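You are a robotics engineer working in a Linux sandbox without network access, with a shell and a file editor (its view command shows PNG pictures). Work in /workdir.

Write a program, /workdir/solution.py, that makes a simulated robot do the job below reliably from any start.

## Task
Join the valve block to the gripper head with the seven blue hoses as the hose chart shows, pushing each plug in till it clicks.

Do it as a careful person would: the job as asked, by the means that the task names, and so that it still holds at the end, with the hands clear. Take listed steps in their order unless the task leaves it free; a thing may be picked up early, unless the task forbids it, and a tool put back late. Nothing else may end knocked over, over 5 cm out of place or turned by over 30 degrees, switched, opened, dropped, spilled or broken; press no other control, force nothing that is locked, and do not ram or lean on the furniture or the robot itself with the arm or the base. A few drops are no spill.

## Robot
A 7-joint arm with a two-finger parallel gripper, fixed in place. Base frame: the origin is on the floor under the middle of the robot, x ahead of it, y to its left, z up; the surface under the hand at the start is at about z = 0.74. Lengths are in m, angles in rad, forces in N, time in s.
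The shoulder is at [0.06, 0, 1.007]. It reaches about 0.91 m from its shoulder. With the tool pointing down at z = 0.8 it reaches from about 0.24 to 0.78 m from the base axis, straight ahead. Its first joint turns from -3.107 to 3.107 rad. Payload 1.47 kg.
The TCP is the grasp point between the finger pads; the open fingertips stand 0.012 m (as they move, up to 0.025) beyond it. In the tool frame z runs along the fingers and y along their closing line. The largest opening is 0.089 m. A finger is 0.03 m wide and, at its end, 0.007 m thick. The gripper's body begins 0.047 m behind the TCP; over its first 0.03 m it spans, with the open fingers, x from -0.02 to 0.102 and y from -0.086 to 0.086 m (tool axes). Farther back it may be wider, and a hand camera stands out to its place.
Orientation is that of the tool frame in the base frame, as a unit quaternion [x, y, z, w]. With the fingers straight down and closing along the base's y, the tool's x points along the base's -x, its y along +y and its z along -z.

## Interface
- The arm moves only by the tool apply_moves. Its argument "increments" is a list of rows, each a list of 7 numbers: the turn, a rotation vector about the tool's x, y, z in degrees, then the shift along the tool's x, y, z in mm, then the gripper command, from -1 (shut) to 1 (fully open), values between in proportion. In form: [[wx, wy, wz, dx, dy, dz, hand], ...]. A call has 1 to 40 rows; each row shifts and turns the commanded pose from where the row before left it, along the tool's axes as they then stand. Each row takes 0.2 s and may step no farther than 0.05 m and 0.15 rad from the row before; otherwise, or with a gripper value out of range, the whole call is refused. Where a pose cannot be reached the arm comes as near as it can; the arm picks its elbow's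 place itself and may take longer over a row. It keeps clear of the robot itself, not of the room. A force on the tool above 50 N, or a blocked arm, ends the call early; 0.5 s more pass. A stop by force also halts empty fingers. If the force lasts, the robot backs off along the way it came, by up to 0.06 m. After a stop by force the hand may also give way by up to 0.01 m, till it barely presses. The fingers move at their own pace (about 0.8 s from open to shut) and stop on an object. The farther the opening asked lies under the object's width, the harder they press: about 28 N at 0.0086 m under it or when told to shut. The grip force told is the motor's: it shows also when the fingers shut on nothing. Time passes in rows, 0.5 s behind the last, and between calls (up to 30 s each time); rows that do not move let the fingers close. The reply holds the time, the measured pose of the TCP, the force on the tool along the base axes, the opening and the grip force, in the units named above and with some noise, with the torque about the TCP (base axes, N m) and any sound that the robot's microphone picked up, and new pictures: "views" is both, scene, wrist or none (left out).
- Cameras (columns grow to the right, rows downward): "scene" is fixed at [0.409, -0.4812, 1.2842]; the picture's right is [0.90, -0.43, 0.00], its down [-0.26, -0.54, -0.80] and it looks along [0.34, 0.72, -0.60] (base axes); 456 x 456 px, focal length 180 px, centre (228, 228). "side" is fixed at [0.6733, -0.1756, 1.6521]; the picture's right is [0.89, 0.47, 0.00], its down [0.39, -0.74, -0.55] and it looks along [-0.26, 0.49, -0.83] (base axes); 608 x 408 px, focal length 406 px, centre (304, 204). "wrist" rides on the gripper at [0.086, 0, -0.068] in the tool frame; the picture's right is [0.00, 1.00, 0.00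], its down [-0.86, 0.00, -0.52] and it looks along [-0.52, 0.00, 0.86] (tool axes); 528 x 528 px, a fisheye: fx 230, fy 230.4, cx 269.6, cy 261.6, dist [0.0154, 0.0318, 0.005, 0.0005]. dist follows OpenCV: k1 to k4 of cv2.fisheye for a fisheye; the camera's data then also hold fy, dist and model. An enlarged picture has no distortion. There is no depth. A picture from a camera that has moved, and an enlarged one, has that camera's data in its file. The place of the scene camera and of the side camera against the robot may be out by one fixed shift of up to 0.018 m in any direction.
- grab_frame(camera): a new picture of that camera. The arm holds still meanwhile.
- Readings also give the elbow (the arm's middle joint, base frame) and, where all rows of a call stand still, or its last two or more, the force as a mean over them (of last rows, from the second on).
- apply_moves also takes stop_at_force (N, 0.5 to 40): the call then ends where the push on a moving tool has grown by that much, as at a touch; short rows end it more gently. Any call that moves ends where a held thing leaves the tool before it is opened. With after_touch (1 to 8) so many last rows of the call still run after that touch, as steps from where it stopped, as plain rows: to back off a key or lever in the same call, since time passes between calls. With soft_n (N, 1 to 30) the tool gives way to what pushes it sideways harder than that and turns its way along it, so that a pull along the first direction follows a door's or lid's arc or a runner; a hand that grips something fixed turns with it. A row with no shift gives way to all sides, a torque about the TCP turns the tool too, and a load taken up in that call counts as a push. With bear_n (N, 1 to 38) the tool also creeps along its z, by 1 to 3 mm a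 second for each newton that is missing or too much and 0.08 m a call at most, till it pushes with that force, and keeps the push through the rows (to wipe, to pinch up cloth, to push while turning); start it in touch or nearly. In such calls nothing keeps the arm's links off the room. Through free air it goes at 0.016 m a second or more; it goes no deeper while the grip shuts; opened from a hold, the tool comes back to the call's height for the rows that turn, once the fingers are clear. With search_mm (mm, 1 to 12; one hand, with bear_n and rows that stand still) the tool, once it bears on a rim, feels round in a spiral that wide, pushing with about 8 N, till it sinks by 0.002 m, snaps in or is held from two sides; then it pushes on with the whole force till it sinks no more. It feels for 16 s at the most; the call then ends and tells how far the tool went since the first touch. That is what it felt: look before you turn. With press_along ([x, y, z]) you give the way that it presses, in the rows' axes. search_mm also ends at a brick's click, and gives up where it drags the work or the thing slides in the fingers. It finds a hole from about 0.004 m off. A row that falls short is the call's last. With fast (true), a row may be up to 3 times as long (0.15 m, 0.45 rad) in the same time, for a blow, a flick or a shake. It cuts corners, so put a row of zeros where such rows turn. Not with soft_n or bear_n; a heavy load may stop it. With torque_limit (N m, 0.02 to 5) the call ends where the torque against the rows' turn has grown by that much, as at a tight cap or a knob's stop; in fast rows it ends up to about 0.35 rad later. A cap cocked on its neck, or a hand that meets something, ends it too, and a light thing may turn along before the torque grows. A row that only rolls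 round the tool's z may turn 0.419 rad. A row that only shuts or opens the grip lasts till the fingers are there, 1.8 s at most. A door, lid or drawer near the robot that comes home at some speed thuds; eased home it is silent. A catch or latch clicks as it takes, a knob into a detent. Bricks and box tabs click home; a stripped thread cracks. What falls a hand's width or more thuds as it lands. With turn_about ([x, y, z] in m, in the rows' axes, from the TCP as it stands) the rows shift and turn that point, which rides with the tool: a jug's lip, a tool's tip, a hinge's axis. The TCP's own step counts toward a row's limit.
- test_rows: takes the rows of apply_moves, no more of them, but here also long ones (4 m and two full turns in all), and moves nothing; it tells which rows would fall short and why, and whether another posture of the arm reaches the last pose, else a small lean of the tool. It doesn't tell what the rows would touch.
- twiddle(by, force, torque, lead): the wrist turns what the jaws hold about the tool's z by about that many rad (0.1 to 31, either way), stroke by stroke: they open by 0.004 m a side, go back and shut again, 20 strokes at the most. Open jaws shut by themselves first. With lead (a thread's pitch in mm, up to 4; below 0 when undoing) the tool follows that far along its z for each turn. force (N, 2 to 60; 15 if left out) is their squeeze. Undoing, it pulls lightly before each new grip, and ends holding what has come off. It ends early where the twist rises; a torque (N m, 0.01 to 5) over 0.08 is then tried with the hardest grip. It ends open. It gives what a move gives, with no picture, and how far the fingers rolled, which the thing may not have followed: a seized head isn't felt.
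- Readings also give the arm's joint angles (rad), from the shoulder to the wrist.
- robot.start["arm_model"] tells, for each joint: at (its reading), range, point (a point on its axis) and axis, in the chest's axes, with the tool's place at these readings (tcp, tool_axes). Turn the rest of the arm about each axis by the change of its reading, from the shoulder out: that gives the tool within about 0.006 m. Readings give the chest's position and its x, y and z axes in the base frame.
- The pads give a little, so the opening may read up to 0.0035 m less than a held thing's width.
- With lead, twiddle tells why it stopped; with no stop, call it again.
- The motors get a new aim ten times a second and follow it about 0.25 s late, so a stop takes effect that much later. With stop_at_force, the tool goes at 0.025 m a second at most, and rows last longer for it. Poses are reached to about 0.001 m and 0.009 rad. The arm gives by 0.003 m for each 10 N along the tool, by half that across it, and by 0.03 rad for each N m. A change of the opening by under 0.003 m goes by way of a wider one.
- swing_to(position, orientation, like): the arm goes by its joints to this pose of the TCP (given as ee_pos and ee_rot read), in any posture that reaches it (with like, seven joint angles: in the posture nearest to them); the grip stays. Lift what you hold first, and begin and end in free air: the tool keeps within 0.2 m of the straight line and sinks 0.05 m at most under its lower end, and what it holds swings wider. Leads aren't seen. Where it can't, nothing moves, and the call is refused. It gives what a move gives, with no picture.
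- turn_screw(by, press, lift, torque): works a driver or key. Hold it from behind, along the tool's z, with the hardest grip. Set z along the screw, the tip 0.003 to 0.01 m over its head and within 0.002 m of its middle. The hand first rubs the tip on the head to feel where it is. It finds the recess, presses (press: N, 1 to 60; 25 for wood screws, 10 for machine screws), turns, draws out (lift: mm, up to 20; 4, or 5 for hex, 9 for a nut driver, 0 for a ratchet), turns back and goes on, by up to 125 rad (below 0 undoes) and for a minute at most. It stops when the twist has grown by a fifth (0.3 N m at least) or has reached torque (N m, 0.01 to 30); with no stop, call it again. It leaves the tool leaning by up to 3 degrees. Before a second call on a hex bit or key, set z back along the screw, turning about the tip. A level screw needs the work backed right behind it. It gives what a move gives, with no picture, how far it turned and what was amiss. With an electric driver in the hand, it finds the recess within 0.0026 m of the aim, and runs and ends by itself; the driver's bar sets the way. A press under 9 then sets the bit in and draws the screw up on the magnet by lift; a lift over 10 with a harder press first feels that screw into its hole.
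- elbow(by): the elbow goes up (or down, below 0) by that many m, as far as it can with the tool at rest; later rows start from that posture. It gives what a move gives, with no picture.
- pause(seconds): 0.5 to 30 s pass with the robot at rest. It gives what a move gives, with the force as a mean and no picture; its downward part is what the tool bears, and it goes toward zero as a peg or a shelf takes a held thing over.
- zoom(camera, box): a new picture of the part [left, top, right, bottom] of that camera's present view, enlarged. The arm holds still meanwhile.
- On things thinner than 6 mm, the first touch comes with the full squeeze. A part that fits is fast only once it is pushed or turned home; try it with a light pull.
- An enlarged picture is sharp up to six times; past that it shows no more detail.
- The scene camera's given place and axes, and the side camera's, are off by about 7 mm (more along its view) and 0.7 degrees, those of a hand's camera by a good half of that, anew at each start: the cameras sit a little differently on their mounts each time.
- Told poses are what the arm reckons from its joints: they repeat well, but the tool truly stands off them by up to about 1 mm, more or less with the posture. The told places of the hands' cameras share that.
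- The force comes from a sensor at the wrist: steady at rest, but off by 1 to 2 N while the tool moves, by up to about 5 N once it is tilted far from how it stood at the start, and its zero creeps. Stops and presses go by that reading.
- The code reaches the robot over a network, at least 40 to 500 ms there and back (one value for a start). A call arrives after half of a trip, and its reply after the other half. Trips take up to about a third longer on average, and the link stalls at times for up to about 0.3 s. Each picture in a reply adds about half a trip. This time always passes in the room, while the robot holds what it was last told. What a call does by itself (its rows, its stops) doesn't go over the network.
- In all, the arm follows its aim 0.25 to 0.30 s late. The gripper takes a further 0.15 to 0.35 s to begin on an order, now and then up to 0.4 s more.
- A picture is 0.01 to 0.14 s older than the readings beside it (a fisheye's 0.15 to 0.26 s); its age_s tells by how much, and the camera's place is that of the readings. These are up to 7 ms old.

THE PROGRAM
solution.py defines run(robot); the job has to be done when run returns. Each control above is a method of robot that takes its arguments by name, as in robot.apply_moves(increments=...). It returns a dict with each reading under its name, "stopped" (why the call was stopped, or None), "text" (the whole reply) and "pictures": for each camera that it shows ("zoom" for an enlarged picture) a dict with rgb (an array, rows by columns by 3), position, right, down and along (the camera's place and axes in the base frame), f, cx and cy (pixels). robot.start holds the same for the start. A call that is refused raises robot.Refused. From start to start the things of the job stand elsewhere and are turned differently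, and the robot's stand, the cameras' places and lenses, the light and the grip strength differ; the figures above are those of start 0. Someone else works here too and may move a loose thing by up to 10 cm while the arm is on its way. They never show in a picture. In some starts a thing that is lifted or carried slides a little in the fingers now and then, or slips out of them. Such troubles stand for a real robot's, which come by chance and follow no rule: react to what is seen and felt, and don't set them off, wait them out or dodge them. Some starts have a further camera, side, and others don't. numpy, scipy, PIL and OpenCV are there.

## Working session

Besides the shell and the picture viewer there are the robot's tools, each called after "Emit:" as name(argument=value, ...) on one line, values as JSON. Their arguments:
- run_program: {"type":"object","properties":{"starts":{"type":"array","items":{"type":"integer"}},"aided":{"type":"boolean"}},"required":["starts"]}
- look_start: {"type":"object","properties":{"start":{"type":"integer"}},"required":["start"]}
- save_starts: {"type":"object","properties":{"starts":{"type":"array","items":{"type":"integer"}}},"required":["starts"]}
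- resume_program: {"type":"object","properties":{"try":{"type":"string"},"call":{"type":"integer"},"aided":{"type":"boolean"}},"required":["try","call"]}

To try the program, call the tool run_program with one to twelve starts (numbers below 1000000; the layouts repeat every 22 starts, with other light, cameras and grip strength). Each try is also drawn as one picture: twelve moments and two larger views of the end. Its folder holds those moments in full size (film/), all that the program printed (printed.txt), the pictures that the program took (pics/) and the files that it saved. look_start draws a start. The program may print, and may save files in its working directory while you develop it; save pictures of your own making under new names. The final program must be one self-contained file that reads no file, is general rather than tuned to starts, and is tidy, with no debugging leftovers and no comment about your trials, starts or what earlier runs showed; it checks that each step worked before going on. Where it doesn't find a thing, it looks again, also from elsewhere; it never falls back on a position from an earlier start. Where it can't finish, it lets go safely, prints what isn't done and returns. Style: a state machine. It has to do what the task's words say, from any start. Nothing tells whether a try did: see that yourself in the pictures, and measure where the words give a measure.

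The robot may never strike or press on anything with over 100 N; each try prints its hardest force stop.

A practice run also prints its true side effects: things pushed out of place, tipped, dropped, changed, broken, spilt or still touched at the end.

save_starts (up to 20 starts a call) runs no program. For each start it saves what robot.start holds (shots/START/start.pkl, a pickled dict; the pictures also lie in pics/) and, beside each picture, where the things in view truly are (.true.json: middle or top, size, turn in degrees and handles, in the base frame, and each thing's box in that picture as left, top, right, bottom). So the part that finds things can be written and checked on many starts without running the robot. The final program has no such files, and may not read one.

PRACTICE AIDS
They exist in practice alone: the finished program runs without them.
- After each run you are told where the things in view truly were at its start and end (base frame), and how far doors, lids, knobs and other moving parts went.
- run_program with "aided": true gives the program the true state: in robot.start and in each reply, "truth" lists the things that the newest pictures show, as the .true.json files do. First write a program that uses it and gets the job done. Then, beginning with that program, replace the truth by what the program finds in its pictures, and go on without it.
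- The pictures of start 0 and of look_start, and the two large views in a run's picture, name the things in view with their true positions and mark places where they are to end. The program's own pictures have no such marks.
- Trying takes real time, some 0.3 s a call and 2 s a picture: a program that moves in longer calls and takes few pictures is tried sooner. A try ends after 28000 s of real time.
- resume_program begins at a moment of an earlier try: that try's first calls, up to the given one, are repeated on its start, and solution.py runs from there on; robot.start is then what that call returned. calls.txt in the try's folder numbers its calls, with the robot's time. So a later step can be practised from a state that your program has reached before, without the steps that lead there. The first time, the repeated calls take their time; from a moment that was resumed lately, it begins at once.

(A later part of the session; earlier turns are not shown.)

```bash
cd /workdir && cat src/p9_job.py | head -520
```

```text
# --------------------------------------------------------------------------- the job

SAFE_Z = TABLE_Z + 0.12           # with the TCP this high, the hand's body clears the blocks
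VIEWPOINTS = [(0.0, 0.2), (0.08, 0.16), (-0.08, 0.16), (0.0, 0.12)]
MOST_LOOKS = 24                   # for one port
ON_RIM = 0.0105                   # a plug farther from home than this has not entered the bore
ORDER = [(VALVES, k) for k in reversed(range(PORTS))] + [(HEAD, k) for k in range(PORTS)]


def reachable(pose):
    """The pose, drawn toward the shoulder if the arm cannot stretch that far."""
    return pose.moved(min(0.0, 1.2 * (pose.spare_reach() - 0.003)) * heading(bearing(pose.p)))


def camera_pose(eye, yaw, tilt):
    """The pose that puts the camera there, or a little farther out where that is cramped."""
    radius = np.linalg.norm((eye - SHOULDER)[:2])
    if abs(wrap(yaw - bearing(eye))) < 1.2:
        eye = eye + max(0.0, 0.39 - radius) * heading(bearing(eye))
    return Pose.placing(CAMERA_AT, eye, tool_axes(yaw, np.radians(tilt)))


def port_name(port):
    return "ABCDEFG"[port[1]] if port[0] == HEAD else str(port[1] + 1)


class Job:
    """The state machine.  Each state is a method that returns the next one."""

    def __init__(self, robot):
        self.robot = robot
        self.arm = Arm(robot)
        self.bench = self.labels = self.chart = None
        self.table, self.plugs = None, []
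        self.fast = set()                 # the ports whose plugs clicked and held a pull
        self.port = self.wanted = None    # the port to fill next, and the plug for it
        self.plug = self.clutter = None   # the plug that is handled, and what lies around it
        self.grip = self.held = None      # how it is taken, and its pose in the tool frame
        self.tried = []                   # the grips tried since a port was last filled
        self.looks = 0                    # and the looks taken since then

    # ----- finding the blocks and the chart

    def find_blocks(self):
        arm = self.arm
        rough = find_hose_bundle(arm.first_view)
        way = bearing(rough.centre if rough else arm.pose.p)
        for turn in (0.0, 0.5, -0.5, 1.0, -1.0, 1.6, -1.6):
            eye = at_height(SHOULDER + 0.42 * heading(way + turn), TABLE_Z + 0.48)
            arm.swing(camera_pose(eye, way + turn, 15))
            arm.rest()
            rough = find_hose_bundle(arm.picture())
            if rough is None:
                continue
            arm.move(camera_pose(rough.spot(0, 0.02, TABLE_Z + 0.48), rough.yaw, 20), settle=1)
            views = [arm.zoom(patch(rough.spot(right, -0.15, TABLE_Z + PORT_HEIGHT), rough.right,
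                                    rough.inward, 0.19, 0.15)) for right in (-0.34, 0, 0.34)]
            blocks = find_port_rows(views, rough)
            if len(blocks) == 2 and self.measure(blocks):
                return self.study_chart
        raise GiveUp("the valve block and the gripper head were not found")

    def measure(self, blocks):
        """Places the ports exactly, from the front and with the hand turned round."""
        arm, sightings, self.labels = self.arm, [], []

        def sight(block):
            views = [arm.zoom(patch(block.centre + 0.012 * UP + right * block.right, block.right,
                                    UP, 0.08, 0.032)) for right in (-0.065, 0.065)]
            found = [(view, block, find_nuts(view, block)) for view in views]
            sightings.extend(sighting for sighting in found if sighting[2])
            return views

        fronts = []
        for block in blocks:
            arm.move(camera_pose(block.spot(0, 0.16, TABLE_Z + 0.25), block.yaw, 20), settle=1)
            fronts.append(sight(block))
        arm.set_opening(0.014)
        for block, turn in zip(blocks[::-1], (-2.2, 2.2)):
            eye = block.spot(0, 0.17, TABLE_Z + 0.26)
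            twist = np.clip(wrap(block.yaw - bearing(eye)) + turn, -2.5, 2.5)
            arm.swing(camera_pose(eye, bearing(eye) + twist, 5))
            arm.rest()
            sight(block)
        counts = [sum(len(nuts) for _, seen, nuts in sightings if seen is block) for block in blocks]
        if min(counts) < PORTS or calibrate(arm.mount, blocks, sightings) > 0.001:
            arm.mount[:] = 0
            return False
        self.bench = Bench(*blocks)
        self.labels = [port_labels(views, block) for views, block in zip(fronts, blocks)]
        log('mount', arm.mount, counts, 'shoulder', self.bench.local(SHOULDER))  #DBG
        return True

    def study_chart(self):
        arm, bench = self.arm, self.bench
        grid = chart_grid(bench)
        for right, out in ((0, 0.07), (-0.12, 0.03), (0.12, 0.03), (0, 0.12)):
            arm.swing(camera_pose(bench.spot(right, out, TABLE_Z + 0.51), bench.yaw, 50))
            arm.rest()
            wide = arm.zoom(patch(bench.spot(right, -0.25, TABLE_Z + 0.21), bench.right, UP, 0.33, 0.05))
            cells = [middle + side * half for middle, half in find_dashes(wide, grid) for side in (-6, 6)]
            if cells:
                self.chart = (read_chart(arm.zoom(grid.points(cells)), grid, self.labels)
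                              or read_chart(wide, grid, self.labels))
            if self.chart:
                print("Chart:", ", ".join(f"{port_name((VALVES, valve))}-{port_name((HEAD, head))}"
                                          for valve, head in enumerate(self.chart)))
                return self.look
        raise GiveUp("the hose chart could not be read")

    # ----- looking and choosing

    def look(self):
        """Maps the table from above; each further look for the same port is from elsewhere."""
        arm, bench = self.arm, self.bench
        if self.looks >= MOST_LOOKS:
            raise GiveUp("no try helped any more")
        right, out = VIEWPOINTS[self.looks % len(VIEWPOINTS)]
        self.looks += 1
        self.rise()
        pose = camera_pose(bench.spot(right, out, TABLE_Z + 0.51), bench.yaw, 15)
        self.travel(pose)
        if arm.elbow_aside():
            arm.swing(pose)
        arm.rest()
        checkpoint(self)  #DBG
        views = [arm.zoom(patch(bench.spot(right, out, TABLE_Z), bench.right, bench.inward, half, 0.1))
                 for right, half in ((-0.39, 0.15), (-0.122, 0.128), (0.122, 0.128), (0.39, 0.15))
                 for out in (0.07, 0.26)]
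        self.table = TableMap(views, Grid.around(bench.spot(0, 0.16, TABLE_Z + 0.003), bench.right,
                                                 -bench.inward, 1.1, 0.44, 0.0005))
        dump('over', bench=bench, views=views, chart=self.chart)  #DBG
        self.plugs = read_table(self.table, bench, self.fast, self.plugs)
        report(self)  #DBG
        return self.choose

    def choose(self):
        bench = self.bench
        self.fast &= bench.filled
        self.port = next((port for port in ORDER if port not in self.fast), None)
        if self.port is None:
            return self.finish
        if self.port in bench.filled:
            self.wanted = self.plug = next(plug for plug in self.plugs if plug.port == self.port)
            self.clutter = Clutter(self.plugs, self.plug)
            return self.take_in_port
        self.wanted = plug = self.next_for_valves() if self.port[0] == VALVES else self.next_for_head()
        log('WANT', port_name(self.port), plug and bench.local(plug.centre), plug and plug.sure)  #DBG
        for other in self.at_risk():
            if len(self.tried) < 10 and (state := self.plan_shift(other)):
                return state
        if plug is None:
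            return self.look
        doubtful = self.port[0] == HEAD and plug.sure < 0.6 * UNLIKELY * (1 - (self.looks / 20) ** 2)
        if doubtful and self.looks < 3:
            return self.look
        clutter = Clutter(self.plugs, plug)
        grip = None if doubtful else self.best(seating_grips(bench, clutter, plug, self.port))
        if grip is None or grip.cost > 1.3 + 0.4 * len(self.tried):
            neighbours = [] if grip else self.in_the_way(plug)
            for other in [plug] + neighbours if len(self.tried) % 4 < 3 else neighbours + [plug]:
                if state := self.plan_shift(other):
                    return state
        if grip is None:
            return self.look
        self.plug, self.clutter, self.grip = plug, clutter, grip
        return self.take

    def next_for_valves(self):
        """The left end of a loose hose: one that is easy to take, whose hose will lie well, and
        that leaves the others time to be taken before hoses come to lie over them."""
        bench = self.bench
        mouth = bench.plug_before(self.port).centre

        def effort(plug):
            grip = self.best(seating_grips(bench, Clutter(self.plugs, plug), plug, self.port))
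            rights = sorted(bench.local(other.centre)[0] for other in left if other is not plug)[::-1]
            buried = sum(max(0.0, right + turn * PORT_PITCH + 0.06 - bench.right_of(self.port))
                         for turn, right in enumerate(rights))
            return (min(grip.cost if grip else 3, 3) + 3 * (plug.sure < 0.5 * UNLIKELY) + 120 * buried
                    - 12 * math.dist(plug.hose[-1], mouth))

        free = [plug for plug in self.plugs if plug.port is None
                and not (plug.mate and plug.mate.port and plug.mate.port[0] == VALVES)]
        half_done = [plug for plug in free if plug.mate and plug.mate.port]
        for plug in half_done:
            if plug.mate.port == (HEAD, self.chart[self.port[1]]):
                return plug
        free = [plug for plug in free if plug not in half_done]
        left = [plug for plug in free if (plug.hose[-1] - plug.centre) @ bench.right > 0]
        return min(left or free, key=effort, default=None)

    def next_for_head(self):
        """The free end of the hose that the chart names."""
        valve = (VALVES, self.chart.index(self.port[1]))
        plug = next(plug for plug in self.plugs if plug.port == valve).mate
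        return plug if plug and plug.port is None else None

    def at_risk(self):
        """The plugs to move before the port is filled: first those that may go over the table's
        edge, then those that its hose would shut in; each time the outermost first."""
        bench = self.bench
        mouth = bench.right_of(self.port)

        def shut_in(plug):
            right, out, _ = bench.local(plug.centre)
            if plug is not self.wanted and bench.under_hoses(plug.centre, [self.port]):
                return True
            return (out < 0.06 and 0 < right / mouth < 1 + 0.12 / abs(mouth)
                    and not seating_grips(bench, Clutter([plug], plug), plug, self.port))

        loose = sorted((plug for plug in self.plugs if plug.port is None),
                       key=lambda plug: -bench.local(plug.centre)[1] - overhang(bench, plug)[1])
        return ([plug for plug in loose if bench.at_brink(plug) and (plug.hidden or plug is not self.wanted)]
                + [plug for plug in loose if shut_in(plug)])

    def in_the_way(self, plug):
        """The loose plugs whose bodies or hoses come close to this one, the closest first."""
        def distance(other):
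            line = np.vstack([other.at(np.array([PLUG_TIP, 0])), other.hose[:len(other.hose) * 2 // 3]])
            return np.linalg.norm((line - plug.at(GRIP_ALONG))[:, :2], axis=1).min()

        return sorted((other for other in self.plugs
                       if other is not plug and other.port is None and distance(other) < 0.035),
                      key=distance)

    def best(self, grips):
        """The cheapest grip; those that were tried to no avail count as dearer."""
        for grip in grips:
            grip.cost += sum(0.7 * (math.dist(grip.pose.p, old.pose.p) < 0.012)
                             * (1 + (abs(grip.pose.axes - old.pose.axes).max() < 0.06))
                             for old in self.tried)
        return min(grips, key=lambda grip: grip.cost, default=None)

    def plan_shift(self, plug):
        """The state that brings this plug to a better place, or None."""
        clutter = Clutter(self.plugs, plug)
        ways = [(self.best(grips(self.bench, clutter, plug)), state) for grips, state in (
            (shifting_grips, self.shift_by_plug), (hose_grips, self.shift_by_hose), (rakes, self.rake))]
        log('shift', self.bench.local(plug.centre), [(s.__name__, g and round(g.cost, 2)) for g, s in ways])  #DBG
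        ways = [way for way in ways if way[0]]
        if not ways:
            return None
        self.plug, self.clutter = plug, clutter
        self.grip, state = min(ways, key=lambda way: way[0].cost)
        return state

    # ----- moving

    def travel(self, pose):
        """Goes to the pose through free air."""
        arm = self.arm
        if not arm.move(*turning_path(arm.pose, pose)) or math.dist(arm.pose.p, pose.p) > 0.01:
            log('travel fell short', pose.p, pose.spare_reach())  #DBG
            self.rise()
            arm.swing(reachable(Pose(at_height(pose.p, max(pose.p[2], SAFE_Z + 0.08)), pose.axes)))
            arm.move(pose)

    def rise(self):
        """Goes up till the whole hand but the fingers is above the blocks."""
        arm = self.arm
        for _ in range(3):
            if arm.pose.p[2] < SAFE_Z:
                arm.move(reachable(Pose(at_height(arm.pose.p, SAFE_Z + 0.01), arm.pose.axes)))

    def hover(self, pose):
        """Comes down to the pose from above."""
        self.travel(reachable(Pose(at_height(pose.p, SAFE_Z + 0.01), pose.axes)))
        self.arm.move(pose, settle=2)
        if math.dist(self.arm.pose.p, pose.p) > 0.004:
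            raise Trouble("the arm does not get there")

    def lead(self, held, goal, lift, **options):
        """Carries a plug that is held so to the goal: up, across and down, as low and as straight
        as the blocks allow, and without tugging at the hose's other plug."""
        arm, bench, mate = self.arm, self.bench, self.plug.mate
        hose = HOSE_LENGTH - 0.03 - held.p @ held.axes[:, 0]

        def slack(pose):
            if mate and mate.port:
                away = pose.p - mate.at(-0.06)
                most = np.sqrt(max(hose ** 2 - away[2] ** 2, 0.05 ** 2))
                pose = pose.moved(min(0.0, most - np.linalg.norm(away[:2])) * unit(at_height(away, 0)))
            return reachable(pose)

        def route(z, detour):
            up, over = (slack(Pose(at_height(pose.p, z), pose.axes)) for pose in (arm.pose, goal))
            away = up.moved(-detour * bench.inward)
            return [slack(pose) for pose in (up, *[away] * (detour > 0), *turning_path(away, over, 6), goal)]

        def shortfall(path):
            return sum(max(0.0, 0.005 - bench.clearance(pose, round(arm.width, 3))) ** 2
                       for leg in itertools.pairwise([arm.pose] + path) for pose in turning_path(*leg, 3))

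        lowest = max(arm.pose.p[2], goal.p[2])
        path = min((route(z + lift, detour) for detour in (0.0, 0.05)
                    for z in np.linspace(lowest, max(lowest, SAFE_Z), 4)),
                   key=lambda path: max(shortfall(path), 0.003 ** 2))
        log('lead', shortfall(path), len(path), path[0].p[2])  #DBG
        if not arm.move(*path, step=0.03, settle=1, **options):
            raise Trouble("the arm was stopped on its way")

    def set_down(self, pose):
        """Lowers the fingertips till they touch the table at about this pose, and eases off."""
        arm = self.arm
        arm.move(pose.moved(0.012 * UP))
        for height in (0.0012, 0.0004, -0.0004, -0.0012, -0.002):
            before = arm.force[2]
            if not arm.move(pose.moved(height * UP), stop_at_force=3) or arm.force[2] - before > 1.5:
                break
        log('set down at', over_table(arm.pose, 0.01), arm.force)  #DBG
        if arm.pose.p[2] > pose.p[2] + 0.006:
            raise Trouble("the fingers met something")
        arm.move(Pose(at_height(pose.p, arm.pose.p[2] + 0.0006), pose.axes))

    # ----- taking a plug

    def close_look(self):
        """Hovers over the plug and places it exactly; from two sides, unless it lies flat."""
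        arm, plug, grip = self.arm, self.plug, self.grip
        self.tried.append(grip)
        above = grip.pose.moved(0.045 * UP)
        opening = 0.036 if self.bench.allows(above, 0.036) else grip.opening
        arm.set_opening(opening)
        self.hover(above)
        views = [arm.zoom(plug.box(0.018))]
        doubt = (0.005, 0.005, 0.003, 0.2, 0.1)
        seen, share = locate_plug(views, [replace(plug, pitch=pitch) for pitch in (0, 0.13, -0.13)], doubt)
        if share < 0.65:
            raised = [replace(plug, pitch=pitch,
                              centre=along_sight(self.table.eye, plug.centre, plug.centre[2] + rise))
                      for rise in np.arange(0, 0.031, 0.006) for pitch in (0, 0.2, -0.2, 0.4, -0.4)]
            seen, share = locate_plug(views, [seen] + raised, doubt)
        log('hover fit', share, seen.centre - plug.centre, np.degrees([seen.yaw - plug.yaw, seen.pitch]))  #DBG
        if share < 0.45:
            dump('hover', views=views, plug=plug, seen=seen)  #DBG
            raise Trouble("the plug is not where it was")
        lying, lying_share = locate_plug(views, [plug], (0.005, 0.005, 0.0001, 0.2, 0.001))
        if seen.centre[2] < TABLE_Z + PLUG_RADIUS + 0.0015 and lying_share > share - 0.06:
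            seen = replace(lying, pitch=0.0,
                           centre=along_sight(views[0].pose.p, lying.centre, TABLE_Z + PLUG_RADIUS))
        else:
            beside = [above.moved(aside * seen.frame.axes[:, 1] - back * heading(seen.yaw) + 0.015 * UP)
                      for back in (0, 0.04) for aside in (0.055, -0.055)]
            beside = [pose for pose in beside if self.bench.allows(pose, opening, 0.008)]
            if beside:
                arm.move(max(beside, key=lambda pose: self.bench.local(pose.p)[1]), settle=2)
                views.append(arm.zoom(seen.box(0.018)))
                arm.move(above)
                guesses = [replace(seen, pitch=seen.pitch + turn,
                                   centre=along_sight(views[0].pose.p, seen.centre, seen.centre[2] + rise))
                           for rise in (0, -0.004, 0.004) for turn in (0, 0.12, -0.12)]
                seen, share = locate_plug(views, [lying] + guesses, doubt)
                log('two views', share, seen.centre - plug.centre, np.degrees([seen.yaw - plug.yaw, seen.pitch]), lying_share)  #DBG
        dump('hover', views=views, plug=plug, seen=seen)  #DBG
        flat = along_sight(self.table.eye, seen.centre, plug.centre[2])
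        return seen, self.clutter.shifted(flat - plug.centre)

    def close_on(self, grip):
        """Lowers the fingers round the plug and shuts them."""
        arm = self.arm
        log('grip', grip.cost, grip.opening, np.degrees(np.arcsin(grip.pose.axes[2, :2])), over_table(grip.pose, grip.opening))  #DBG
        arm.grip(grip.opening)
        arm.move(grip.pose.moved(0.018 * UP))
        arm.move(grip.pose, stop_at_force=4)
        if math.dist(arm.pose.p, grip.pose.p) > 0.0025:
            raise Trouble("the fingers did not get round the plug")
        arm.grip(0)
        self.grip, self.held = grip, in_hand(arm.pose, grip.plug)
        self.check_width()

    def check_width(self):
        if not -0.0025 < self.arm.width - self.grip.width < 0.0015:
            raise Trouble("the plug is not between the fingers")

    def check_hand(self):
        """Looks how the plug sits in the fingers, in case it has slid."""
        arm = self.arm
        self.check_width()
        axis = arm.pose.axes @ unit(self.held.axes[:, 0] * [1, 0, 1])
        guess = Plug(arm.pose.to_room(self.held.p * [1, 0, 1]), yaw_of(axis), np.arcsin(axis[2]))
        views = [arm.zoom(guess.box(0.009))]
        doubt = (0.004, 0.001, 0.002, 0.02, 0.1)
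        seen, share = locate_plug(views, [replace(guess, pitch=guess.pitch + turn)
                                          for turn in (0, 0.12, -0.12)], doubt)
        if share < 0.6:
            slid = [replace(guess, centre=guess.at(along), pitch=guess.pitch + turn)
                    for along in (-0.007, 0, 0.007) for turn in (0, 0.25, -0.25, 0.5, -0.5)]
            seen, share = locate_plug(views, [seen] + slid, doubt)
        log('in hand', share, arm.width, guess.frame.to_local(seen.centre), np.degrees([seen.yaw - guess.yaw, seen.pitch - guess.pitch]))  #DBG
        dump('hand', view=views[0], guess=guess, pose=arm.pose, seen=seen)  #DBG
        if share < 0.4:
            raise Trouble("the plug does not sit well in the fingers")
        moved = math.dist(seen.at(PLUG_TIP), guess.at(PLUG_TIP)) > 0.0025
        self.held = in_hand(arm.pose, seen if moved else guess)

    def take(self):
        seen, clutter = self.close_look()
        grip = self.best_now(seating_grips(self.bench, clutter, seen, self.port))
        if grip is None or grip.cost > self.grip.cost + 0.7 + 0.3 * len(self.tried):
            return self.move_plug(seen, clutter)
        self.close_on(grip)
        return self.carry

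    @staticmethod
    def best_now(grips):
        return min(grips, key=lambda grip: grip.cost, default=None)

    # ----- making room

    def shift_by_plug(self):
        return self.move_plug(*self.close_look())

    def move_plug(self, seen, clutter):
        grip = self.best_now(shifting_grips(self.bench, clutter, seen))
        if grip is None:
            raise Trouble("there is no room for the fingers")
        self.close_on(grip)
        return self.lay_down

    def shift_by_hose(self):
        arm, grip = self.arm, self.grip
        self.tried.append(grip)
        arm.set_opening(grip.opening)
        self.hover(grip.pose.moved(0.03 * UP))
        self.set_down(grip.pose.moved(hose_offset(arm, grip.pose)))
        arm.grip(0)
        if not 0.0015 < arm.width < 0.0055:
            raise Trouble("the hose is not between the fingers")
        self.held = in_hand(arm.pose, grip.plug)
        return self.lay_down

    def rake(self):
        """Draws a hose away from the block with the shut fingers."""
        arm, bench, pose = self.arm, self.bench, self.grip.pose
        self.tried.append(self.grip)
        arm.set_opening(0)
        self.hover(pose.moved(0.02 * UP - 0.06 * pose.axes[:, 2]))
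        arm.move(pose.moved(0.02 * UP - 0.008 * pose.axes[:, 2]), step=0.02)
        arm.move(pose.moved(0.02 * UP), stop_at_force=3)
        self.set_down(pose)
        stroke = 0.085 - bench.local(arm.pose.to_room([0, 0, FINGERTIP]))[1]
        arm.move(Pose(arm.pose.p - stroke * bench.inward, pose.axes), stop_at_force=8)
        arm.move(arm.pose.moved(0.004 * bench.inward + 0.02 * UP))
        return self.look

    def lay_down(self):
        """Lays what the fingers hold in a free place on the table, the plug first."""
        arm, bench, held = self.arm, self.bench, self.held
        self.held = None
        opening = round(arm.width + 0.008, 3)
        ports = bench.filled if self.plug is self.wanted else bench.filled | {self.port}
        place = resting_place(bench, self.clutter, self.plug, held, arm.pose.twist(), ports,
                              [grip.plug.centre for grip in self.tried])
        goal = carrying(held, place) if place else self.grip.pose
        log('lay down', place and bench.local(place.centre), place and np.degrees(wrap(place.yaw - bench.yaw)), abs(held.p[0]))  #DBG
        goal = goal.moved(max(0.0005, 0.002 - over_table(goal, opening)) * UP)
        free = abs(held.p[0])
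        droop = free ** 3 / (free ** 2 + 0.0105)
        landing = goal.moved(max(0.0, free - 0.09) * unit(at_height(goal.axes @ held.p, 0)) + droop * UP)
        self.lead(held, landing.moved(0.015 * UP), 0.015, stop_at_force=7)
        arm.move(goal.moved(0.015 * UP), step=0.02)
        arm.move(goal, stop_at_force=4)
        arm.grip(opening)
        if place:
            self.plug.centre, self.plug.yaw = place.centre, place.yaw
        return self.look

    # ----- plugging in

    def before_port(self, out):
        pose = self.bench.seating(self.port, self.held, slack=0.003)
        if pose is None:
            raise Trouble("the plug cannot be pushed home as it is held")
        return pose.moved((SEATED - out) * self.bench.blocks[self.port[0]].inward)

    def depth(self):
        """How far the held plug still is from being home."""
        return self.bench.blocks[self.port[0]].local(self.arm.pose.to_room(self.held.p))[1] - SEATED

    def carry(self):
        arm = self.arm
        backward = -0.015 * at_height(arm.pose.axes[:, 0], 0)
        if self.bench.allows(arm.pose.moved(backward), RELEASE_OPENING, 0.001):
            arm.move(arm.pose.moved(backward + 0.01 * UP))
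        self.lead(self.held, self.before_port(0.075), 0.035)
        return self.insert

    def insert(self):
        arm = self.arm
        for force in (16, 20, 24):
            self.check_hand()
            arm.move(self.before_port(0.036), step=0.03)
            arm.move(self.before_port(0.027))
            arm.clicked = False
            if self.push_home(force):
                return self.release
            self.draw_out()
        raise Trouble(f"the plug did not click into port {port_name(self.port)}")

    def push_home(self, force):
        """Feels the plug into the bore and pushes it home, rocking it if it jams.  Tells whether
        it clicked and then held a light pull."""
        arm, inward = self.arm, self.bench.blocks[self.port[0]].inward
        arm.press(force * inward, arm.still_rows(3), search_mm=5)
        self.dbg('search')  #DBG
        for angle in (0.0, 0.08, -0.08, 0.15, -0.12):
            nipple = self.held.to_room([BODY_FRONT + 0.007, 0, 0])
            rocked = Pose.placing(nipple, arm.pose.to_room(nipple),
                                  turned(angle * np.cross(inward, UP)) @ arm.pose.axes)
            if angle >= 0 or self.bench.clearance(rocked, 2 * PLUG_RADIUS) > 0:
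                arm.press(force * inward, arm.rows([rocked, arm.pose], 0.01, 0.02) + arm.still_rows(4))
                self.dbg('rock%.2f' % angle)  #DBG
            if arm.clicked or self.depth() > ON_RIM:
                break
        arm.press(2 * inward, arm.still_rows(3))
        self.dbg('ease')  #DBG
        if not arm.clicked:
            return False
        home = self.depth()
```

```bash
cd /workdir && sed -n 520,660p src/p9_job.py; cat src/p0_dbg.py; cat dev/build.sh
```

```text
        home = self.depth()
        arm.press(-3 * inward, arm.still_rows(3))
        self.dbg('pull')  #DBG
        return self.depth() < home + 0.002

    def dbg(self, what):  #DBG
        f = self.bench.plug_before(self.port).frame  #DBG
        log('pressed', what, self.arm.clicked, 1000 * f.to_local(self.arm.pose.to_room(self.held.p)), 'F', self.arm.force @ f.axes)  #DBG
    def draw_out(self):
        arm = self.arm
        arm.move(arm.pose.moved((self.depth() - 0.025) * self.bench.inward), step=0.005)
        self.check_width()
        arm.move(self.before_port(0.075), step=0.02, settle=1)

    def take_in_port(self):
        """Takes hold of a plug that was left in its port untried, and pushes it home."""
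        arm, bench = self.arm, self.bench
        bench.filled.remove(self.port)
        held = usual_hold(min(seating_tilts(bench, self.port)))
        pose = bench.seating(self.port, held)
        pose = pose.moved(min(0.0, (self.plug.centre - pose.to_room(held.p)) @ bench.inward) * bench.inward)
        arm.set_opening(RELEASE_OPENING)
        self.hover(pose.moved(-0.03 * pose.axes[:, 2] - 0.006 * bench.inward))
        self.close_on(Grip(pose, RELEASE_OPENING, 0.0, replace(self.plug, centre=pose.to_room(held.p)),
                           2 * PLUG_RADIUS))
        if self.push_home(18):
            return self.release
        self.draw_out()
        self.plug.port = None
        return self.insert

    def release(self):
        arm, bench = self.arm, self.bench
        self.fast.add(self.port)
        seated = bench.plug_before(self.port)
        self.plug.centre, self.plug.yaw = seated.centre, seated.yaw
        self.held, self.tried, self.looks = None, [], 0
        arm.grip(RELEASE_OPENING)
        arm.move(arm.pose.moved(-0.03 * arm.pose.axes[:, 2] - 0.006 * bench.inward), step=0.02)
        return self.look

    # ----- trouble and the end

    def recover(self):
        """Lets go of whatever is held without dropping it."""
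        arm = self.arm
        if self.chart is None:
            raise GiveUp("the blocks and the chart could not be studied")
        if arm.hand == -1 and arm.width > 0.0015:
            height = over_table(arm.pose, 2 * PLUG_RADIUS)
            if height > 0.01:
                if self.held is not None and arm.width > 0.0115:
                    return self.lay_down
                arm.move(arm.pose.moved((0.005 - height) * UP), stop_at_force=3)
            arm.grip(arm.width + 0.008)
        self.held = None
        if self.bench.local(arm.pose.p)[1] < 0.1 and arm.pose.p[2] < SAFE_Z:
            arm.move(arm.pose.moved(0.02 * UP - 0.005 * self.bench.inward))
        return self.look

    def finish(self):
        """Checks every hose against the chart."""
        joined = {plug.port: plug.mate and plug.mate.port for plug in self.plugs}
        wrong = [valve for valve, head in enumerate(self.chart) if joined[VALVES, valve] != (HEAD, head)]
        if not wrong:
            print("All seven hoses are joined as the chart shows; every plug held a light pull.")
            return None
        if self.looks < len(VIEWPOINTS):
            return self.look
        raise GiveUp("these valves' hoses could not be traced to the ports that the chart shows: "
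                     + ", ".join(port_name((VALVES, valve)) for valve in wrong))

    def give_up(self, why):
        print("Not done:", why)
        print("Ports without a fast plug:",
              ", ".join(port_name(port) for port in ORDER if port not in self.fast) or "none")
        self.rise()


def hose_offset(arm, pose):
    """Looks down between the fingers: how far the hose lies to the side of where it should."""
    middle = at_height(pose.p, TABLE_Z + 0.004)
    grid = Grid.around(middle, pose.axes[:, 1], pose.axes[:, 0], 0.02, 0.024, 0.0002)
    image, _ = arm.zoom(patch(middle, grid.right, grid.down, 0.025, 0.025)).warp(grid)
    blue = blueness(image).mean(axis=0)
    asides = grid.offsets()[0][0]
    score = ndimage.gaussian_filter1d(blue - blue.min(), 6) * np.exp(-0.5 * (asides / 0.006) ** 2)
    log('hose offset', asides[np.argmax(score)], score.max())  #DBG
    if score.max() < 0.08:
        raise Trouble("the hose is not where it was")
    return asides[np.argmax(score)] * grid.right


def plug_in_port(table, bench, port):
    """The plug that shows in this port, as far out as it stands."""
    guesses = [bench.plug_before(port, SEATED + proud) for proud in (0.0, 0.005, 0.01)]
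    return locate_plug([table.best_view(guesses[0].centre)], guesses, (0.004, 0.001, 0.0001, 0.02, 0.001))[0]


def read_table(table, bench, fast, earlier):
    """All plugs, seated and loose, with their hoses."""
    bench.edge = bench.local(table.edge)[1]
    seated = [bench.plug_before(port) if port in fast else plug_in_port(table, bench, port) for port in ORDER
              if any(table.shows(bench.plug_before(port, SEATED + proud)) for proud in (0.0, 0.008))]
    bench.filled = {plug.port for plug in seated}
    collars = [table.cells(plug.at(PLUG_TAIL)) for plug in seated]
    loose = [plug for plug in table.plugs()
             if all(math.dist(table.cells(plug.at(PLUG_TAIL)), collar) * table.grid.step > 0.008
                    for collar in collars)
             and bench.local(plug.at(PLUG_TAIL))[1] < bench.edge
             and (bench.local(plug.at(PLUG_TAIL))[1] > 0 or abs(bench.local(plug.centre)[0]) > 0.38)]
    plugs = (seated + loose)[:2 * PORTS]
    log('plugs', len(seated), len(loose), [p.dbg for p in loose[-2:]])  #DBG
    if len(plugs) < PORTS:
        raise Trouble("the hoses do not show")
    trace_hoses(table, plugs, earlier)
    return plugs + hanging_ends(table, plugs)


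def run(robot):
    LIVE[0] = True  #DBG
    job = Job(robot)
    state = job.find_blocks
    state = resume(job) or state  #DBG
    while state:
        log('STATE', state.__name__)  #DBG
        try:
            state = state()
        except Trouble as trouble:
            print("Trying anew:", trouble)
            log('TROUBLE', trouble)  #DBG
            state = job.recover
        except GiveUp as why:
            state = job.give_up(why)
import pickle as _pk, time as _tm, numpy as _np  #DBG
_np.set_printoptions(precision=4, suppress=True, linewidth=220)  #DBG
_T0 = _tm.time(); _N = [0]; LIVE = [False]  #DBG
def log(*a):  #DBG
    s = ' '.join('%.4f' % v if isinstance(v, (float, _np.floating)) else str(v) for v in a)  #DBG
    if not LIVE[0]: print(s); return  #DBG
    with open('log.txt', 'a') as f: f.write('%5.0f %s\n' % (_tm.time() - _T0, s))  #DBG
def _plain(o):  #DBG
    if isinstance(o, (list, tuple)): return type(o)(_plain(v) for v in o)  #DBG
    if isinstance(o, dict): return {k: _plain(v) for k, v in o.items()}  #DBG
    if hasattr(o, '__dict__') and not callable(o): return {'__c': type(o).__name__, **{k: _plain(v) for k, v in o.__dict__.items() if k not in ('smooth', 'robot', 'mate')}}  #DBG
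    return o  #DBG
def dump(name, **k):  #DBG
    if not LIVE[0]: return  #DBG
    _N[0] += 1; n = 'd%03d_%s.pkl' % (_N[0], name); _pk.dump(_plain(k), open(n, 'wb')); log('DUMP', n)  #DBG
def _unplain(o):  #DBG
    if isinstance(o, (list, tuple)): return type(o)(_unplain(v) for v in o)  #DBG
    if isinstance(o, dict):  #DBG
        d = {k: _unplain(v) for k, v in o.items() if k != '__c'}  #DBG
        if '__c' not in o: return d  #DBG
        c = globals()[o['__c']]; x = c.__new__(c); x.__dict__.update(d); return x  #DBG
    return o  #DBG
def checkpoint(job):  #DBG
    log('CHECKPOINT t', job.arm.reply['t'])  #DBG
    dump('state', bench=job.bench, chart=job.chart, fast=list(job.fast), mount=job.arm.mount, t=job.arm.reply['t'])  #DBG
RESUME = None  #DBG
def resume(job):  #DBG
    if RESUME is None or job.robot.start['t'] < 1: return None  #DBG
    d = _unplain(_pk.loads(bytes.fromhex(RESUME)))  #DBG
    job.bench, job.chart = d['bench'], d['chart']; job.fast = set(d['fast']); job.arm.mount[:] = d['mount']; job.arm.set_opening(job.arm.width)  #DBG
    return job.look  #DBG
def report(job):  #DBG
    for k, p in enumerate(job.plugs):  #DBG
        m = job.plugs.index(p.mate) if p.mate else -1  #DBG
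        if m > k or m < 0:  #DBG
            d = lambda q: port_name(q.port) if q.port else '(%.3f %.3f %4.0f)' % (*job.bench.local(q.centre)[:2], _np.degrees(wrap(q.yaw - job.bench.yaw)))  #DBG
            log('  HOSE', d(p), d(p.mate) if p.mate else '?', 'len %.3f cost %.1f sure %.1f alone %.1f' % (arc_lengths(p.hose)[-1], p.cost, p.sure, p.alone))  #DBG
#!/bin/bash
cd /workdir
python3 - "$1" <<'P'
import sys,glob
fs=sorted(glob.glob('src/p[1-9]*.py'))
s='\n\n'.join(open(f).read() for f in fs)
if sys.argv[1]=='final':
    s=''.join(l for l in s.splitlines(True) if '#DBG' not in l)
    open('solution.py','w').write(s)
else:
    s=s+'\n\n'+open('src/p0_dbg.py').read()
    open('dev/sol.py','w').write(s)
    if sys.argv[1]!='lib': open('solution.py','w').write(s)
compile(s,'solution.py','exec'); print('built',len(s.splitlines()))
P
```

```bash
cd /workdir && cat src/p1_base.py
```

```text
"""Joins the valve block to the gripper head with seven hoses, as the hose chart shows.

Everything is found with the wrist camera.  One end of every hose goes into the valve
block, from the inner port outward; then the other ends go into the head, again from the
inner port outward, so that no plug has to be led round a hose that is already fast.
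"""
import copy
import heapq
import itertools
import math
from dataclasses import dataclass, field, replace
from functools import cached_property, lru_cache

import cv2
import numpy as np
from scipy import ndimage
from scipy.optimize import least_squares, linear_sum_assignment
from scipy.spatial import ConvexHull, cKDTree
from scipy.spatial.transform import Rotation

# The robot (m, rad).
UP = np.array([0.0, 0.0, 1.0])
SHOULDER = np.array([0.06, 0.0, 1.007])
WRIST_REACH = 0.636               # shoulder to wrist axis, nearly stretched
WRIST_BACK, WRIST_ASIDE = 0.247, 0.076
CAMERA_AT = np.array([0.086, 0.0, -0.068])
FULL_OPENING = 0.089
FINGERTIP = 0.025                 # beyond the TCP, fingers nearly shut
FINGER_HALF = 0.015
FINGER_THICK = 0.007
RELEASE_OPENING = 0.021
MOST_TWIST = 2.7

# The parts (m).
TABLE_Z = 0.74
PORTS = 7
PORT_PITCH = 0.04
PORT_HEIGHT = 0.048
NUT_FLATS, NUT_BORE, NUT_MIDDLE = 0.0091, 0.0066, 0.0008
VALVES, HEAD = 0, 1
# Boxes (low, high) to the right of a block's middle port, out from its face and over the table.
BLOCK_BOXES = [((-0.15, -0.08, 0), (0.15, 0, 0.098)), ((-0.14, -0.08, 0), (0.14, -0.004, 0.11)),
               ((-0.14, -0.08, 0), (0.14, -0.025, 0.127)), ((-0.25, -0.4, 0), (0.25, -0.11, 0.35))]
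HEAD_BOXES = [((-0.135, -0.08, 0), (-0.117, -0.002, 0.152)), ((0.117, -0.08, 0), (0.135, -0.002, 0.152))]
HOSE_RADIUS = 0.002
HOSE_LENGTH = 0.508
PLUG_RADIUS = 0.007
PLUG_TAIL, BODY_REAR, BODY_FRONT, PLUG_TIP = -0.0215, -0.0178, 0.0065, 0.0216
SEATED = 0.0075                   # from the port's mouth to the middle of a plug that is home

UNLIKELY = 12.0                   # costs are minus the logarithm of the odds


class Trouble(Exception):
    """A step did not work; the job goes on from a fresh look."""


class GiveUp(Exception):
    """The job cannot be finished."""


# --------------------------------------------------------------------------- geometry

def unit(v):
    v = np.asarray(v, float)
    return v / max(np.linalg.norm(v), 1e-12)


def heading(yaw):
    return np.array([np.cos(yaw), np.sin(yaw), 0.0])


def yaw_of(v):
    return float(np.arctan2(v[1], v[0]))


def wrap(angle):
    return (angle + np.pi) % (2 * np.pi) - np.pi


def bearing(point):
    return yaw_of(point - SHOULDER)


def at_height(point, z):
    return np.array([point[0], point[1], z])


def turned(rotvec):
    return Rotation.from_rotvec(rotvec).as_matrix()


def tool_axes(yaw, tilt=0.0, roll=0.0):
    """The camera's side faces yaw; the fingers lean that way by tilt, and leftward by roll."""
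    ahead = heading(yaw)
    x = ahead * np.cos(tilt) + UP * np.sin(tilt)
    z = ahead * np.sin(tilt) - UP * np.cos(tilt)
    return turned(ahead * roll) @ np.column_stack([x, np.cross(z, x), z])


@dataclass
class Pose:
    p: np.ndarray
    axes: np.ndarray

    @staticmethod
    def placing(local, point, axes):
        """The pose that brings a point of the tool frame to a point of the room."""
        return Pose(point - axes @ local, axes)

    def moved(self, shift):
        return Pose(self.p + shift, self.axes)

    def to_room(self, local):
        return self.p + np.asarray(local) @ self.axes.T

    def to_local(self, points):
        return (np.asarray(points) - self.p) @ self.axes

    def spare_reach(self):
        """How much farther the arm could stretch."""
        z = self.axes[:, 2]
        flange = self.p - WRIST_BACK * z - SHOULDER
        along = flange @ z
        across = np.linalg.norm(flange - along * z) - WRIST_ASIDE
        return WRIST_REACH - np.hypot(along, across)

    def twist(self):
        """About how far the last joint stands from its middle."""
        return wrap(yaw_of(self.axes[:, 0]) - bearing(self.p))


@dataclass
class Grid:
    """A raster on a plane in the room."""
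    corner: np.ndarray
    right: np.ndarray
    down: np.ndarray
    step: float
    shape: tuple

    @staticmethod
    def around(centre, right, down, width, height, step):
        cols, rows = int(round(width / step)) | 1, int(round(height / step)) | 1
        corner = centre - step * (cols // 2 * right + rows // 2 * down)
        return Grid(corner, right, down, step, (rows, cols))

    def points(self, cells=None):
        if cells is None:
            cells = np.dstack(np.meshgrid(np.arange(self.shape[1]), np.arange(self.shape[0])))
        return self.corner + self.step * np.asarray(cells) @ np.array([self.right, self.down])

    def cells(self, points):
        return (np.asarray(points) - self.corner) @ np.array([self.right, self.down]).T / self.step

    def offsets(self):
        """Each cell's place to the right of and below the middle."""
        rows, cols = self.shape
        return np.meshgrid((np.arange(cols) - cols // 2) * self.step,
                           (np.arange(rows) - rows // 2) * self.step)


# --------------------------------------------------------------------------- pictures

class View:
    """A picture and its camera.  mount holds the camera's offset (3) and turn (3) from where
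    the robot believes it to be; all wrist views share one such array."""

    def __init__(self, picture, mount):
        self.rgb = picture["rgb"]
        u, _, v = np.linalg.svd(np.column_stack([picture[k] for k in ("right", "down", "along")]))
        self.told = Pose(np.array(picture["position"], float), u @ v)
        self.focal = np.array([picture["f"], picture.get("fy", picture["f"])], float)
        self.centre = np.array([picture["cx"], picture["cy"]], float) - 0.5
        self.bend = picture["dist"] if picture.get("model") == "fisheye" else None
        self.mount = mount

    @property
    def pose(self):
        return Pose(self.told.to_room(self.mount[:3]), self.told.axes @ turned(self.mount[3:]))

    @cached_property
    def smooth(self):
        return blur(self.rgb.astype(np.float32), 0.7)

    def pixels_of_local(self, c):
        if self.bend is None:
            scale = 1.0 / np.maximum(c[..., 2], 1e-6)
        else:
            off_axis = np.maximum(np.hypot(c[..., 0], c[..., 1]), 1e-9)
            angle = np.arctan2(off_axis, c[..., 2])
            scale = angle * np.polyval([*self.bend[::-1], 1.0], angle * angle) / off_axis
        return self.centre + self.focal * c[..., :2] * scale[..., None]

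    def pixels(self, points):
        return self.pixels_of_local(self.pose.to_local(points))

    def slopes(self, pixels):
        """The lines of sight through the pixels, as right and down per unit of depth."""
        flat = (np.asarray(pixels, float) - self.centre) / self.focal
        if self.bend is None:
            return flat
        angles = np.linspace(0, 1.4, 141)
        bent = angles * np.polyval([*self.bend[::-1], 1.0], angles * angles)
        radius = np.maximum(np.linalg.norm(flat, axis=-1, keepdims=True), 1e-9)
        return flat * np.tan(np.interp(radius, bent, angles)) / radius

    def margin(self, pixels):
        """How far inside the picture these pixels lie."""
        rows, cols = self.rgb.shape[:2]
        u, v = pixels[..., 0], pixels[..., 1]
        return np.minimum(np.minimum(u, cols - 1 - u), np.minimum(v, rows - 1 - v))

    def warp(self, grid):
        """The picture laid onto the grid, and each cell's margin."""
        uv = np.clip(self.pixels(grid.points()), -9999, 9999).astype(np.float32)
        image = cv2.remap(self.rgb, uv, None, cv2.INTER_LINEAR, borderMode=cv2.BORDER_REPLICATE)
        return image.astype(np.float32), self.margin(uv)


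def along_sight(eye, points, z):
    """Where the lines of sight through the points reach the height z."""
    points = np.asarray(points, float)
    return eye + (points - eye) * ((z - eye[2]) / (points[..., 2] - eye[2]))[..., None]


def mosaic(views, grid):
    """Several pictures blended on the grid, and which cells they show."""
    total = np.zeros(grid.shape + (3,), np.float32)
    weights = np.zeros(grid.shape, np.float32)
    coarse = np.mgrid[0:grid.shape[1]:16, 0:grid.shape[0]:16].reshape(2, -1).T
    for view in views:
        inside = coarse[view.margin(view.pixels(grid.points(coarse))) > 0]
        if not len(inside):
            continue
        low = np.maximum(inside.min(axis=0) - 16, 0)
        part = np.s_[low[1]:inside[:, 1].max() + 16, low[0]:inside[:, 0].max() + 16]
        image, margin = view.warp(replace(grid, corner=grid.points(low), shape=weights[part].shape))
        shared = (margin > 0) & (weights[part] > 0)
        if shared.sum() > 500:
            so_far = total[part][shared][::7] / weights[part][shared][::7, None]
            image *= np.median((so_far + 5) / (image[shared][::7] + 5), axis=0)
        weight = np.square(np.square(np.clip(margin / 100, 0, None)))
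        total[part] += image * weight[..., None]
        weights[part] += weight
    return total / np.maximum(weights, 1e-30)[..., None], weights > 1e-12


def blur(image, sigma):
    return cv2.GaussianBlur(image, (0, 0), sigma)


def sample(image, cells):
    cells = np.asarray(cells)
    return ndimage.map_coordinates(image, [cells[..., 1], cells[..., 0]], order=1, mode="nearest")


def disc(radius):
    size = 2 * int(round(radius)) + 1
    return cv2.getStructuringElement(cv2.MORPH_ELLIPSE, (size, size))


def standing_out(image, radius):
    """What is higher than its surroundings and narrower than twice the radius (cells)."""
    size = 2 * int(radius) + 1
    return cv2.morphologyEx(image, cv2.MORPH_TOPHAT, np.ones((size, size), np.uint8))


def blueness(image):
    image = image.astype(np.float32)
    return (image[..., 2] - image[..., 0]) / (image[..., 2] + image[..., 0] + 30)


def peak(score):
    """The highest place (column, row), to a fraction of a cell, and its value."""
    row, col = np.unravel_index(np.argmax(score), score.shape)
    place = np.array([col, row], float)
    for k, (line, i) in enumerate(((score[row], col), (score[:, col], row))):
        if 0 < i < len(line) - 1:
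            place[k] += 0.5 * (line[i + 1] - line[i - 1]) / max(
                2 * line[i] - line[i - 1] - line[i + 1], 1e-9)
    return place, float(score[row, col])


# --------------------------------------------------------------------------- the arm

class Arm:
    """Moves by poses of the base frame, and takes the wrist camera's pictures."""

    def __init__(self, robot):
        self.robot = robot
        self.mount = np.zeros(6)
        self.hand = 1.0
        self.clicked = False
        self.note(robot.start)
        self.first_view = View(robot.start["pictures"]["wrist"], self.mount)
        told = self.first_view.told
        self.camera = Pose(self.pose.to_local(told.p), self.pose.axes.T @ told.axes)

    def note(self, reply):
        self.pose = Pose(np.array(reply["ee_pos"], float),
                         Rotation.from_quat(reply["ee_rot"]).as_matrix())
        self.width = reply["width"]
        self.force = np.array(reply.get("mean force", reply["contact_force"]), float)
        self.reply = reply
        self.clicked |= any(word in str(reply.get("heard", "")) for word in ("snap", "click"))
        log('   .', reply['t'], self.pose.p, 'F', self.force, 'w', self.width, np.round(reply['joint angles'], 1), reply.get('heard', ''), reply.get('the tool went since the first touch', ''), (reply['stopped'] or '')[:70])  #DBG
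        return reply

    def set_opening(self, opening):
        """The opening that the next rows ask for."""
        self.hand = float(np.clip(2 * opening / FULL_OPENING - 1, -1, 1))

    def still_rows(self, count):
        return [[0.0] * 6 + [self.hand] for _ in range(count)]

    def rows(self, poses, step, turn):
        rows, here = [], self.pose
        for pose in poses:
            rotvec = Rotation.from_matrix(here.axes.T @ pose.axes).as_rotvec()
            shift = pose.p - here.p
            count = int(max(np.linalg.norm(shift) / step, np.linalg.norm(rotvec) / turn)) + 1
            for k in range(count):
                axes = here.axes @ turned(rotvec * k / count)
                row = np.r_[np.degrees(rotvec), 1000 * shift @ axes] / count
                rows.append(row.tolist() + [self.hand])
            here = pose
        return rows

    def move(self, *poses, step=0.045, turn=0.14, settle=0, **options):
        """Goes through the poses on straight lines; tells whether nothing stopped it."""
        rows = self.rows(poses, step, turn) + self.still_rows(settle)
        for first in range(0, len(rows), 40):
            reply = self.robot.apply_moves(increments=rows[first:first + 40], **options)
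            if self.note(reply)["stopped"]:
                return False
        return True

    def press(self, push, rows, **options):
        """Goes through the rows while bearing on what is ahead with this force (a vector)."""
        self.note(self.robot.apply_moves(increments=rows, bear_n=float(np.linalg.norm(push)),
                                         press_along=(unit(push) @ self.pose.axes).tolist(), **options))

    def swing(self, pose):
        """Goes there through free air, ending with the elbow up."""
        like = [bearing(pose.p), 0.0, 0.0, 1.8, 0.0, 1.0, -float(pose.twist())]
        try:
            self.note(self.robot.swing_to(
                position=pose.p.tolist(), like=like,
                orientation=Rotation.from_matrix(pose.axes).as_quat().tolist()))
        except self.robot.Refused as why:
            log('swing refused', why)  #DBG
            self.move(*turning_path(self.pose, pose))

    def elbow_aside(self):
        return abs(self.reply["joint angles"][2]) > 0.25

    def grip(self, opening):
        self.set_opening(opening)
        self.rest()

    def rest(self, rows=1):
        self.note(self.robot.apply_moves(increments=self.still_rows(rows)))

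    def picture(self):
        return View(self.robot.grab_frame(camera="wrist")["pictures"]["wrist"], self.mount)

    def zoom(self, points):
        """An enlarged picture that holds the points, as far as the camera sees them."""
        lens = self.first_view
        local = self.camera.to_local(self.pose.to_local(np.reshape(points, (-1, 3))))
        local = (local - self.mount[:3]) @ turned(self.mount[3:])
        flat = np.clip(local[:, :2] / np.maximum(local[:, 2:], 1e-3), -2.2, 2.2)
        low, high = flat.min(0), flat.max(0)
        # The enlargement spans the box's undistorted corners: find the box that gives this span.
        wanted = np.r_[low, high]
        rough = lens.pixels_of_local(np.c_[flat, np.ones(len(flat))])
        rough = np.r_[rough.min(0), rough.max(0)]

        def miss(box):
            corners = lens.slopes(box[[[0, 1], [2, 1], [0, 3], [2, 3]]])
            return np.r_[np.r_[corners.min(0), corners.max(0)] - wanted, 2e-4 * (box - rough)]

        sides = least_squares(miss, rough, max_nfev=15).x
        size = lens.rgb.shape[0]
        start = np.clip(np.floor(sides[:2]), 0, size - 24)
        end = np.clip(np.ceil(sides[2:]) + 1, start + 24, size)
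        reply = self.robot.zoom(camera="wrist", box=[int(v) for v in (*start, *end)])
        return View(reply["pictures"]["zoom"], self.mount)


def turning_path(start, end, least=1):
    """Poses from start to end that keep the last joint off its stops."""
    swept = end.twist() - start.twist() + wrap(bearing(end.p) - bearing(start.p))
    lean = Rotation.from_matrix(start.axes.T @ turned(-swept * UP) @ end.axes).as_rotvec()
    count = max(int(abs(swept) / 1.2) + 1, least)
    return [Pose(start.p + (end.p - start.p) * k,
                 turned(k * swept * UP) @ start.axes @ turned(k * lean))
            for k in np.arange(1, count + 1) / count]


def patch(centre, right, down, half_width, half_height):
    """The corners of a rectangle."""
    return np.array([centre + a * half_width * right + b * half_height * down
                     for a in (-1, 1) for b in (-1, 1)])
```

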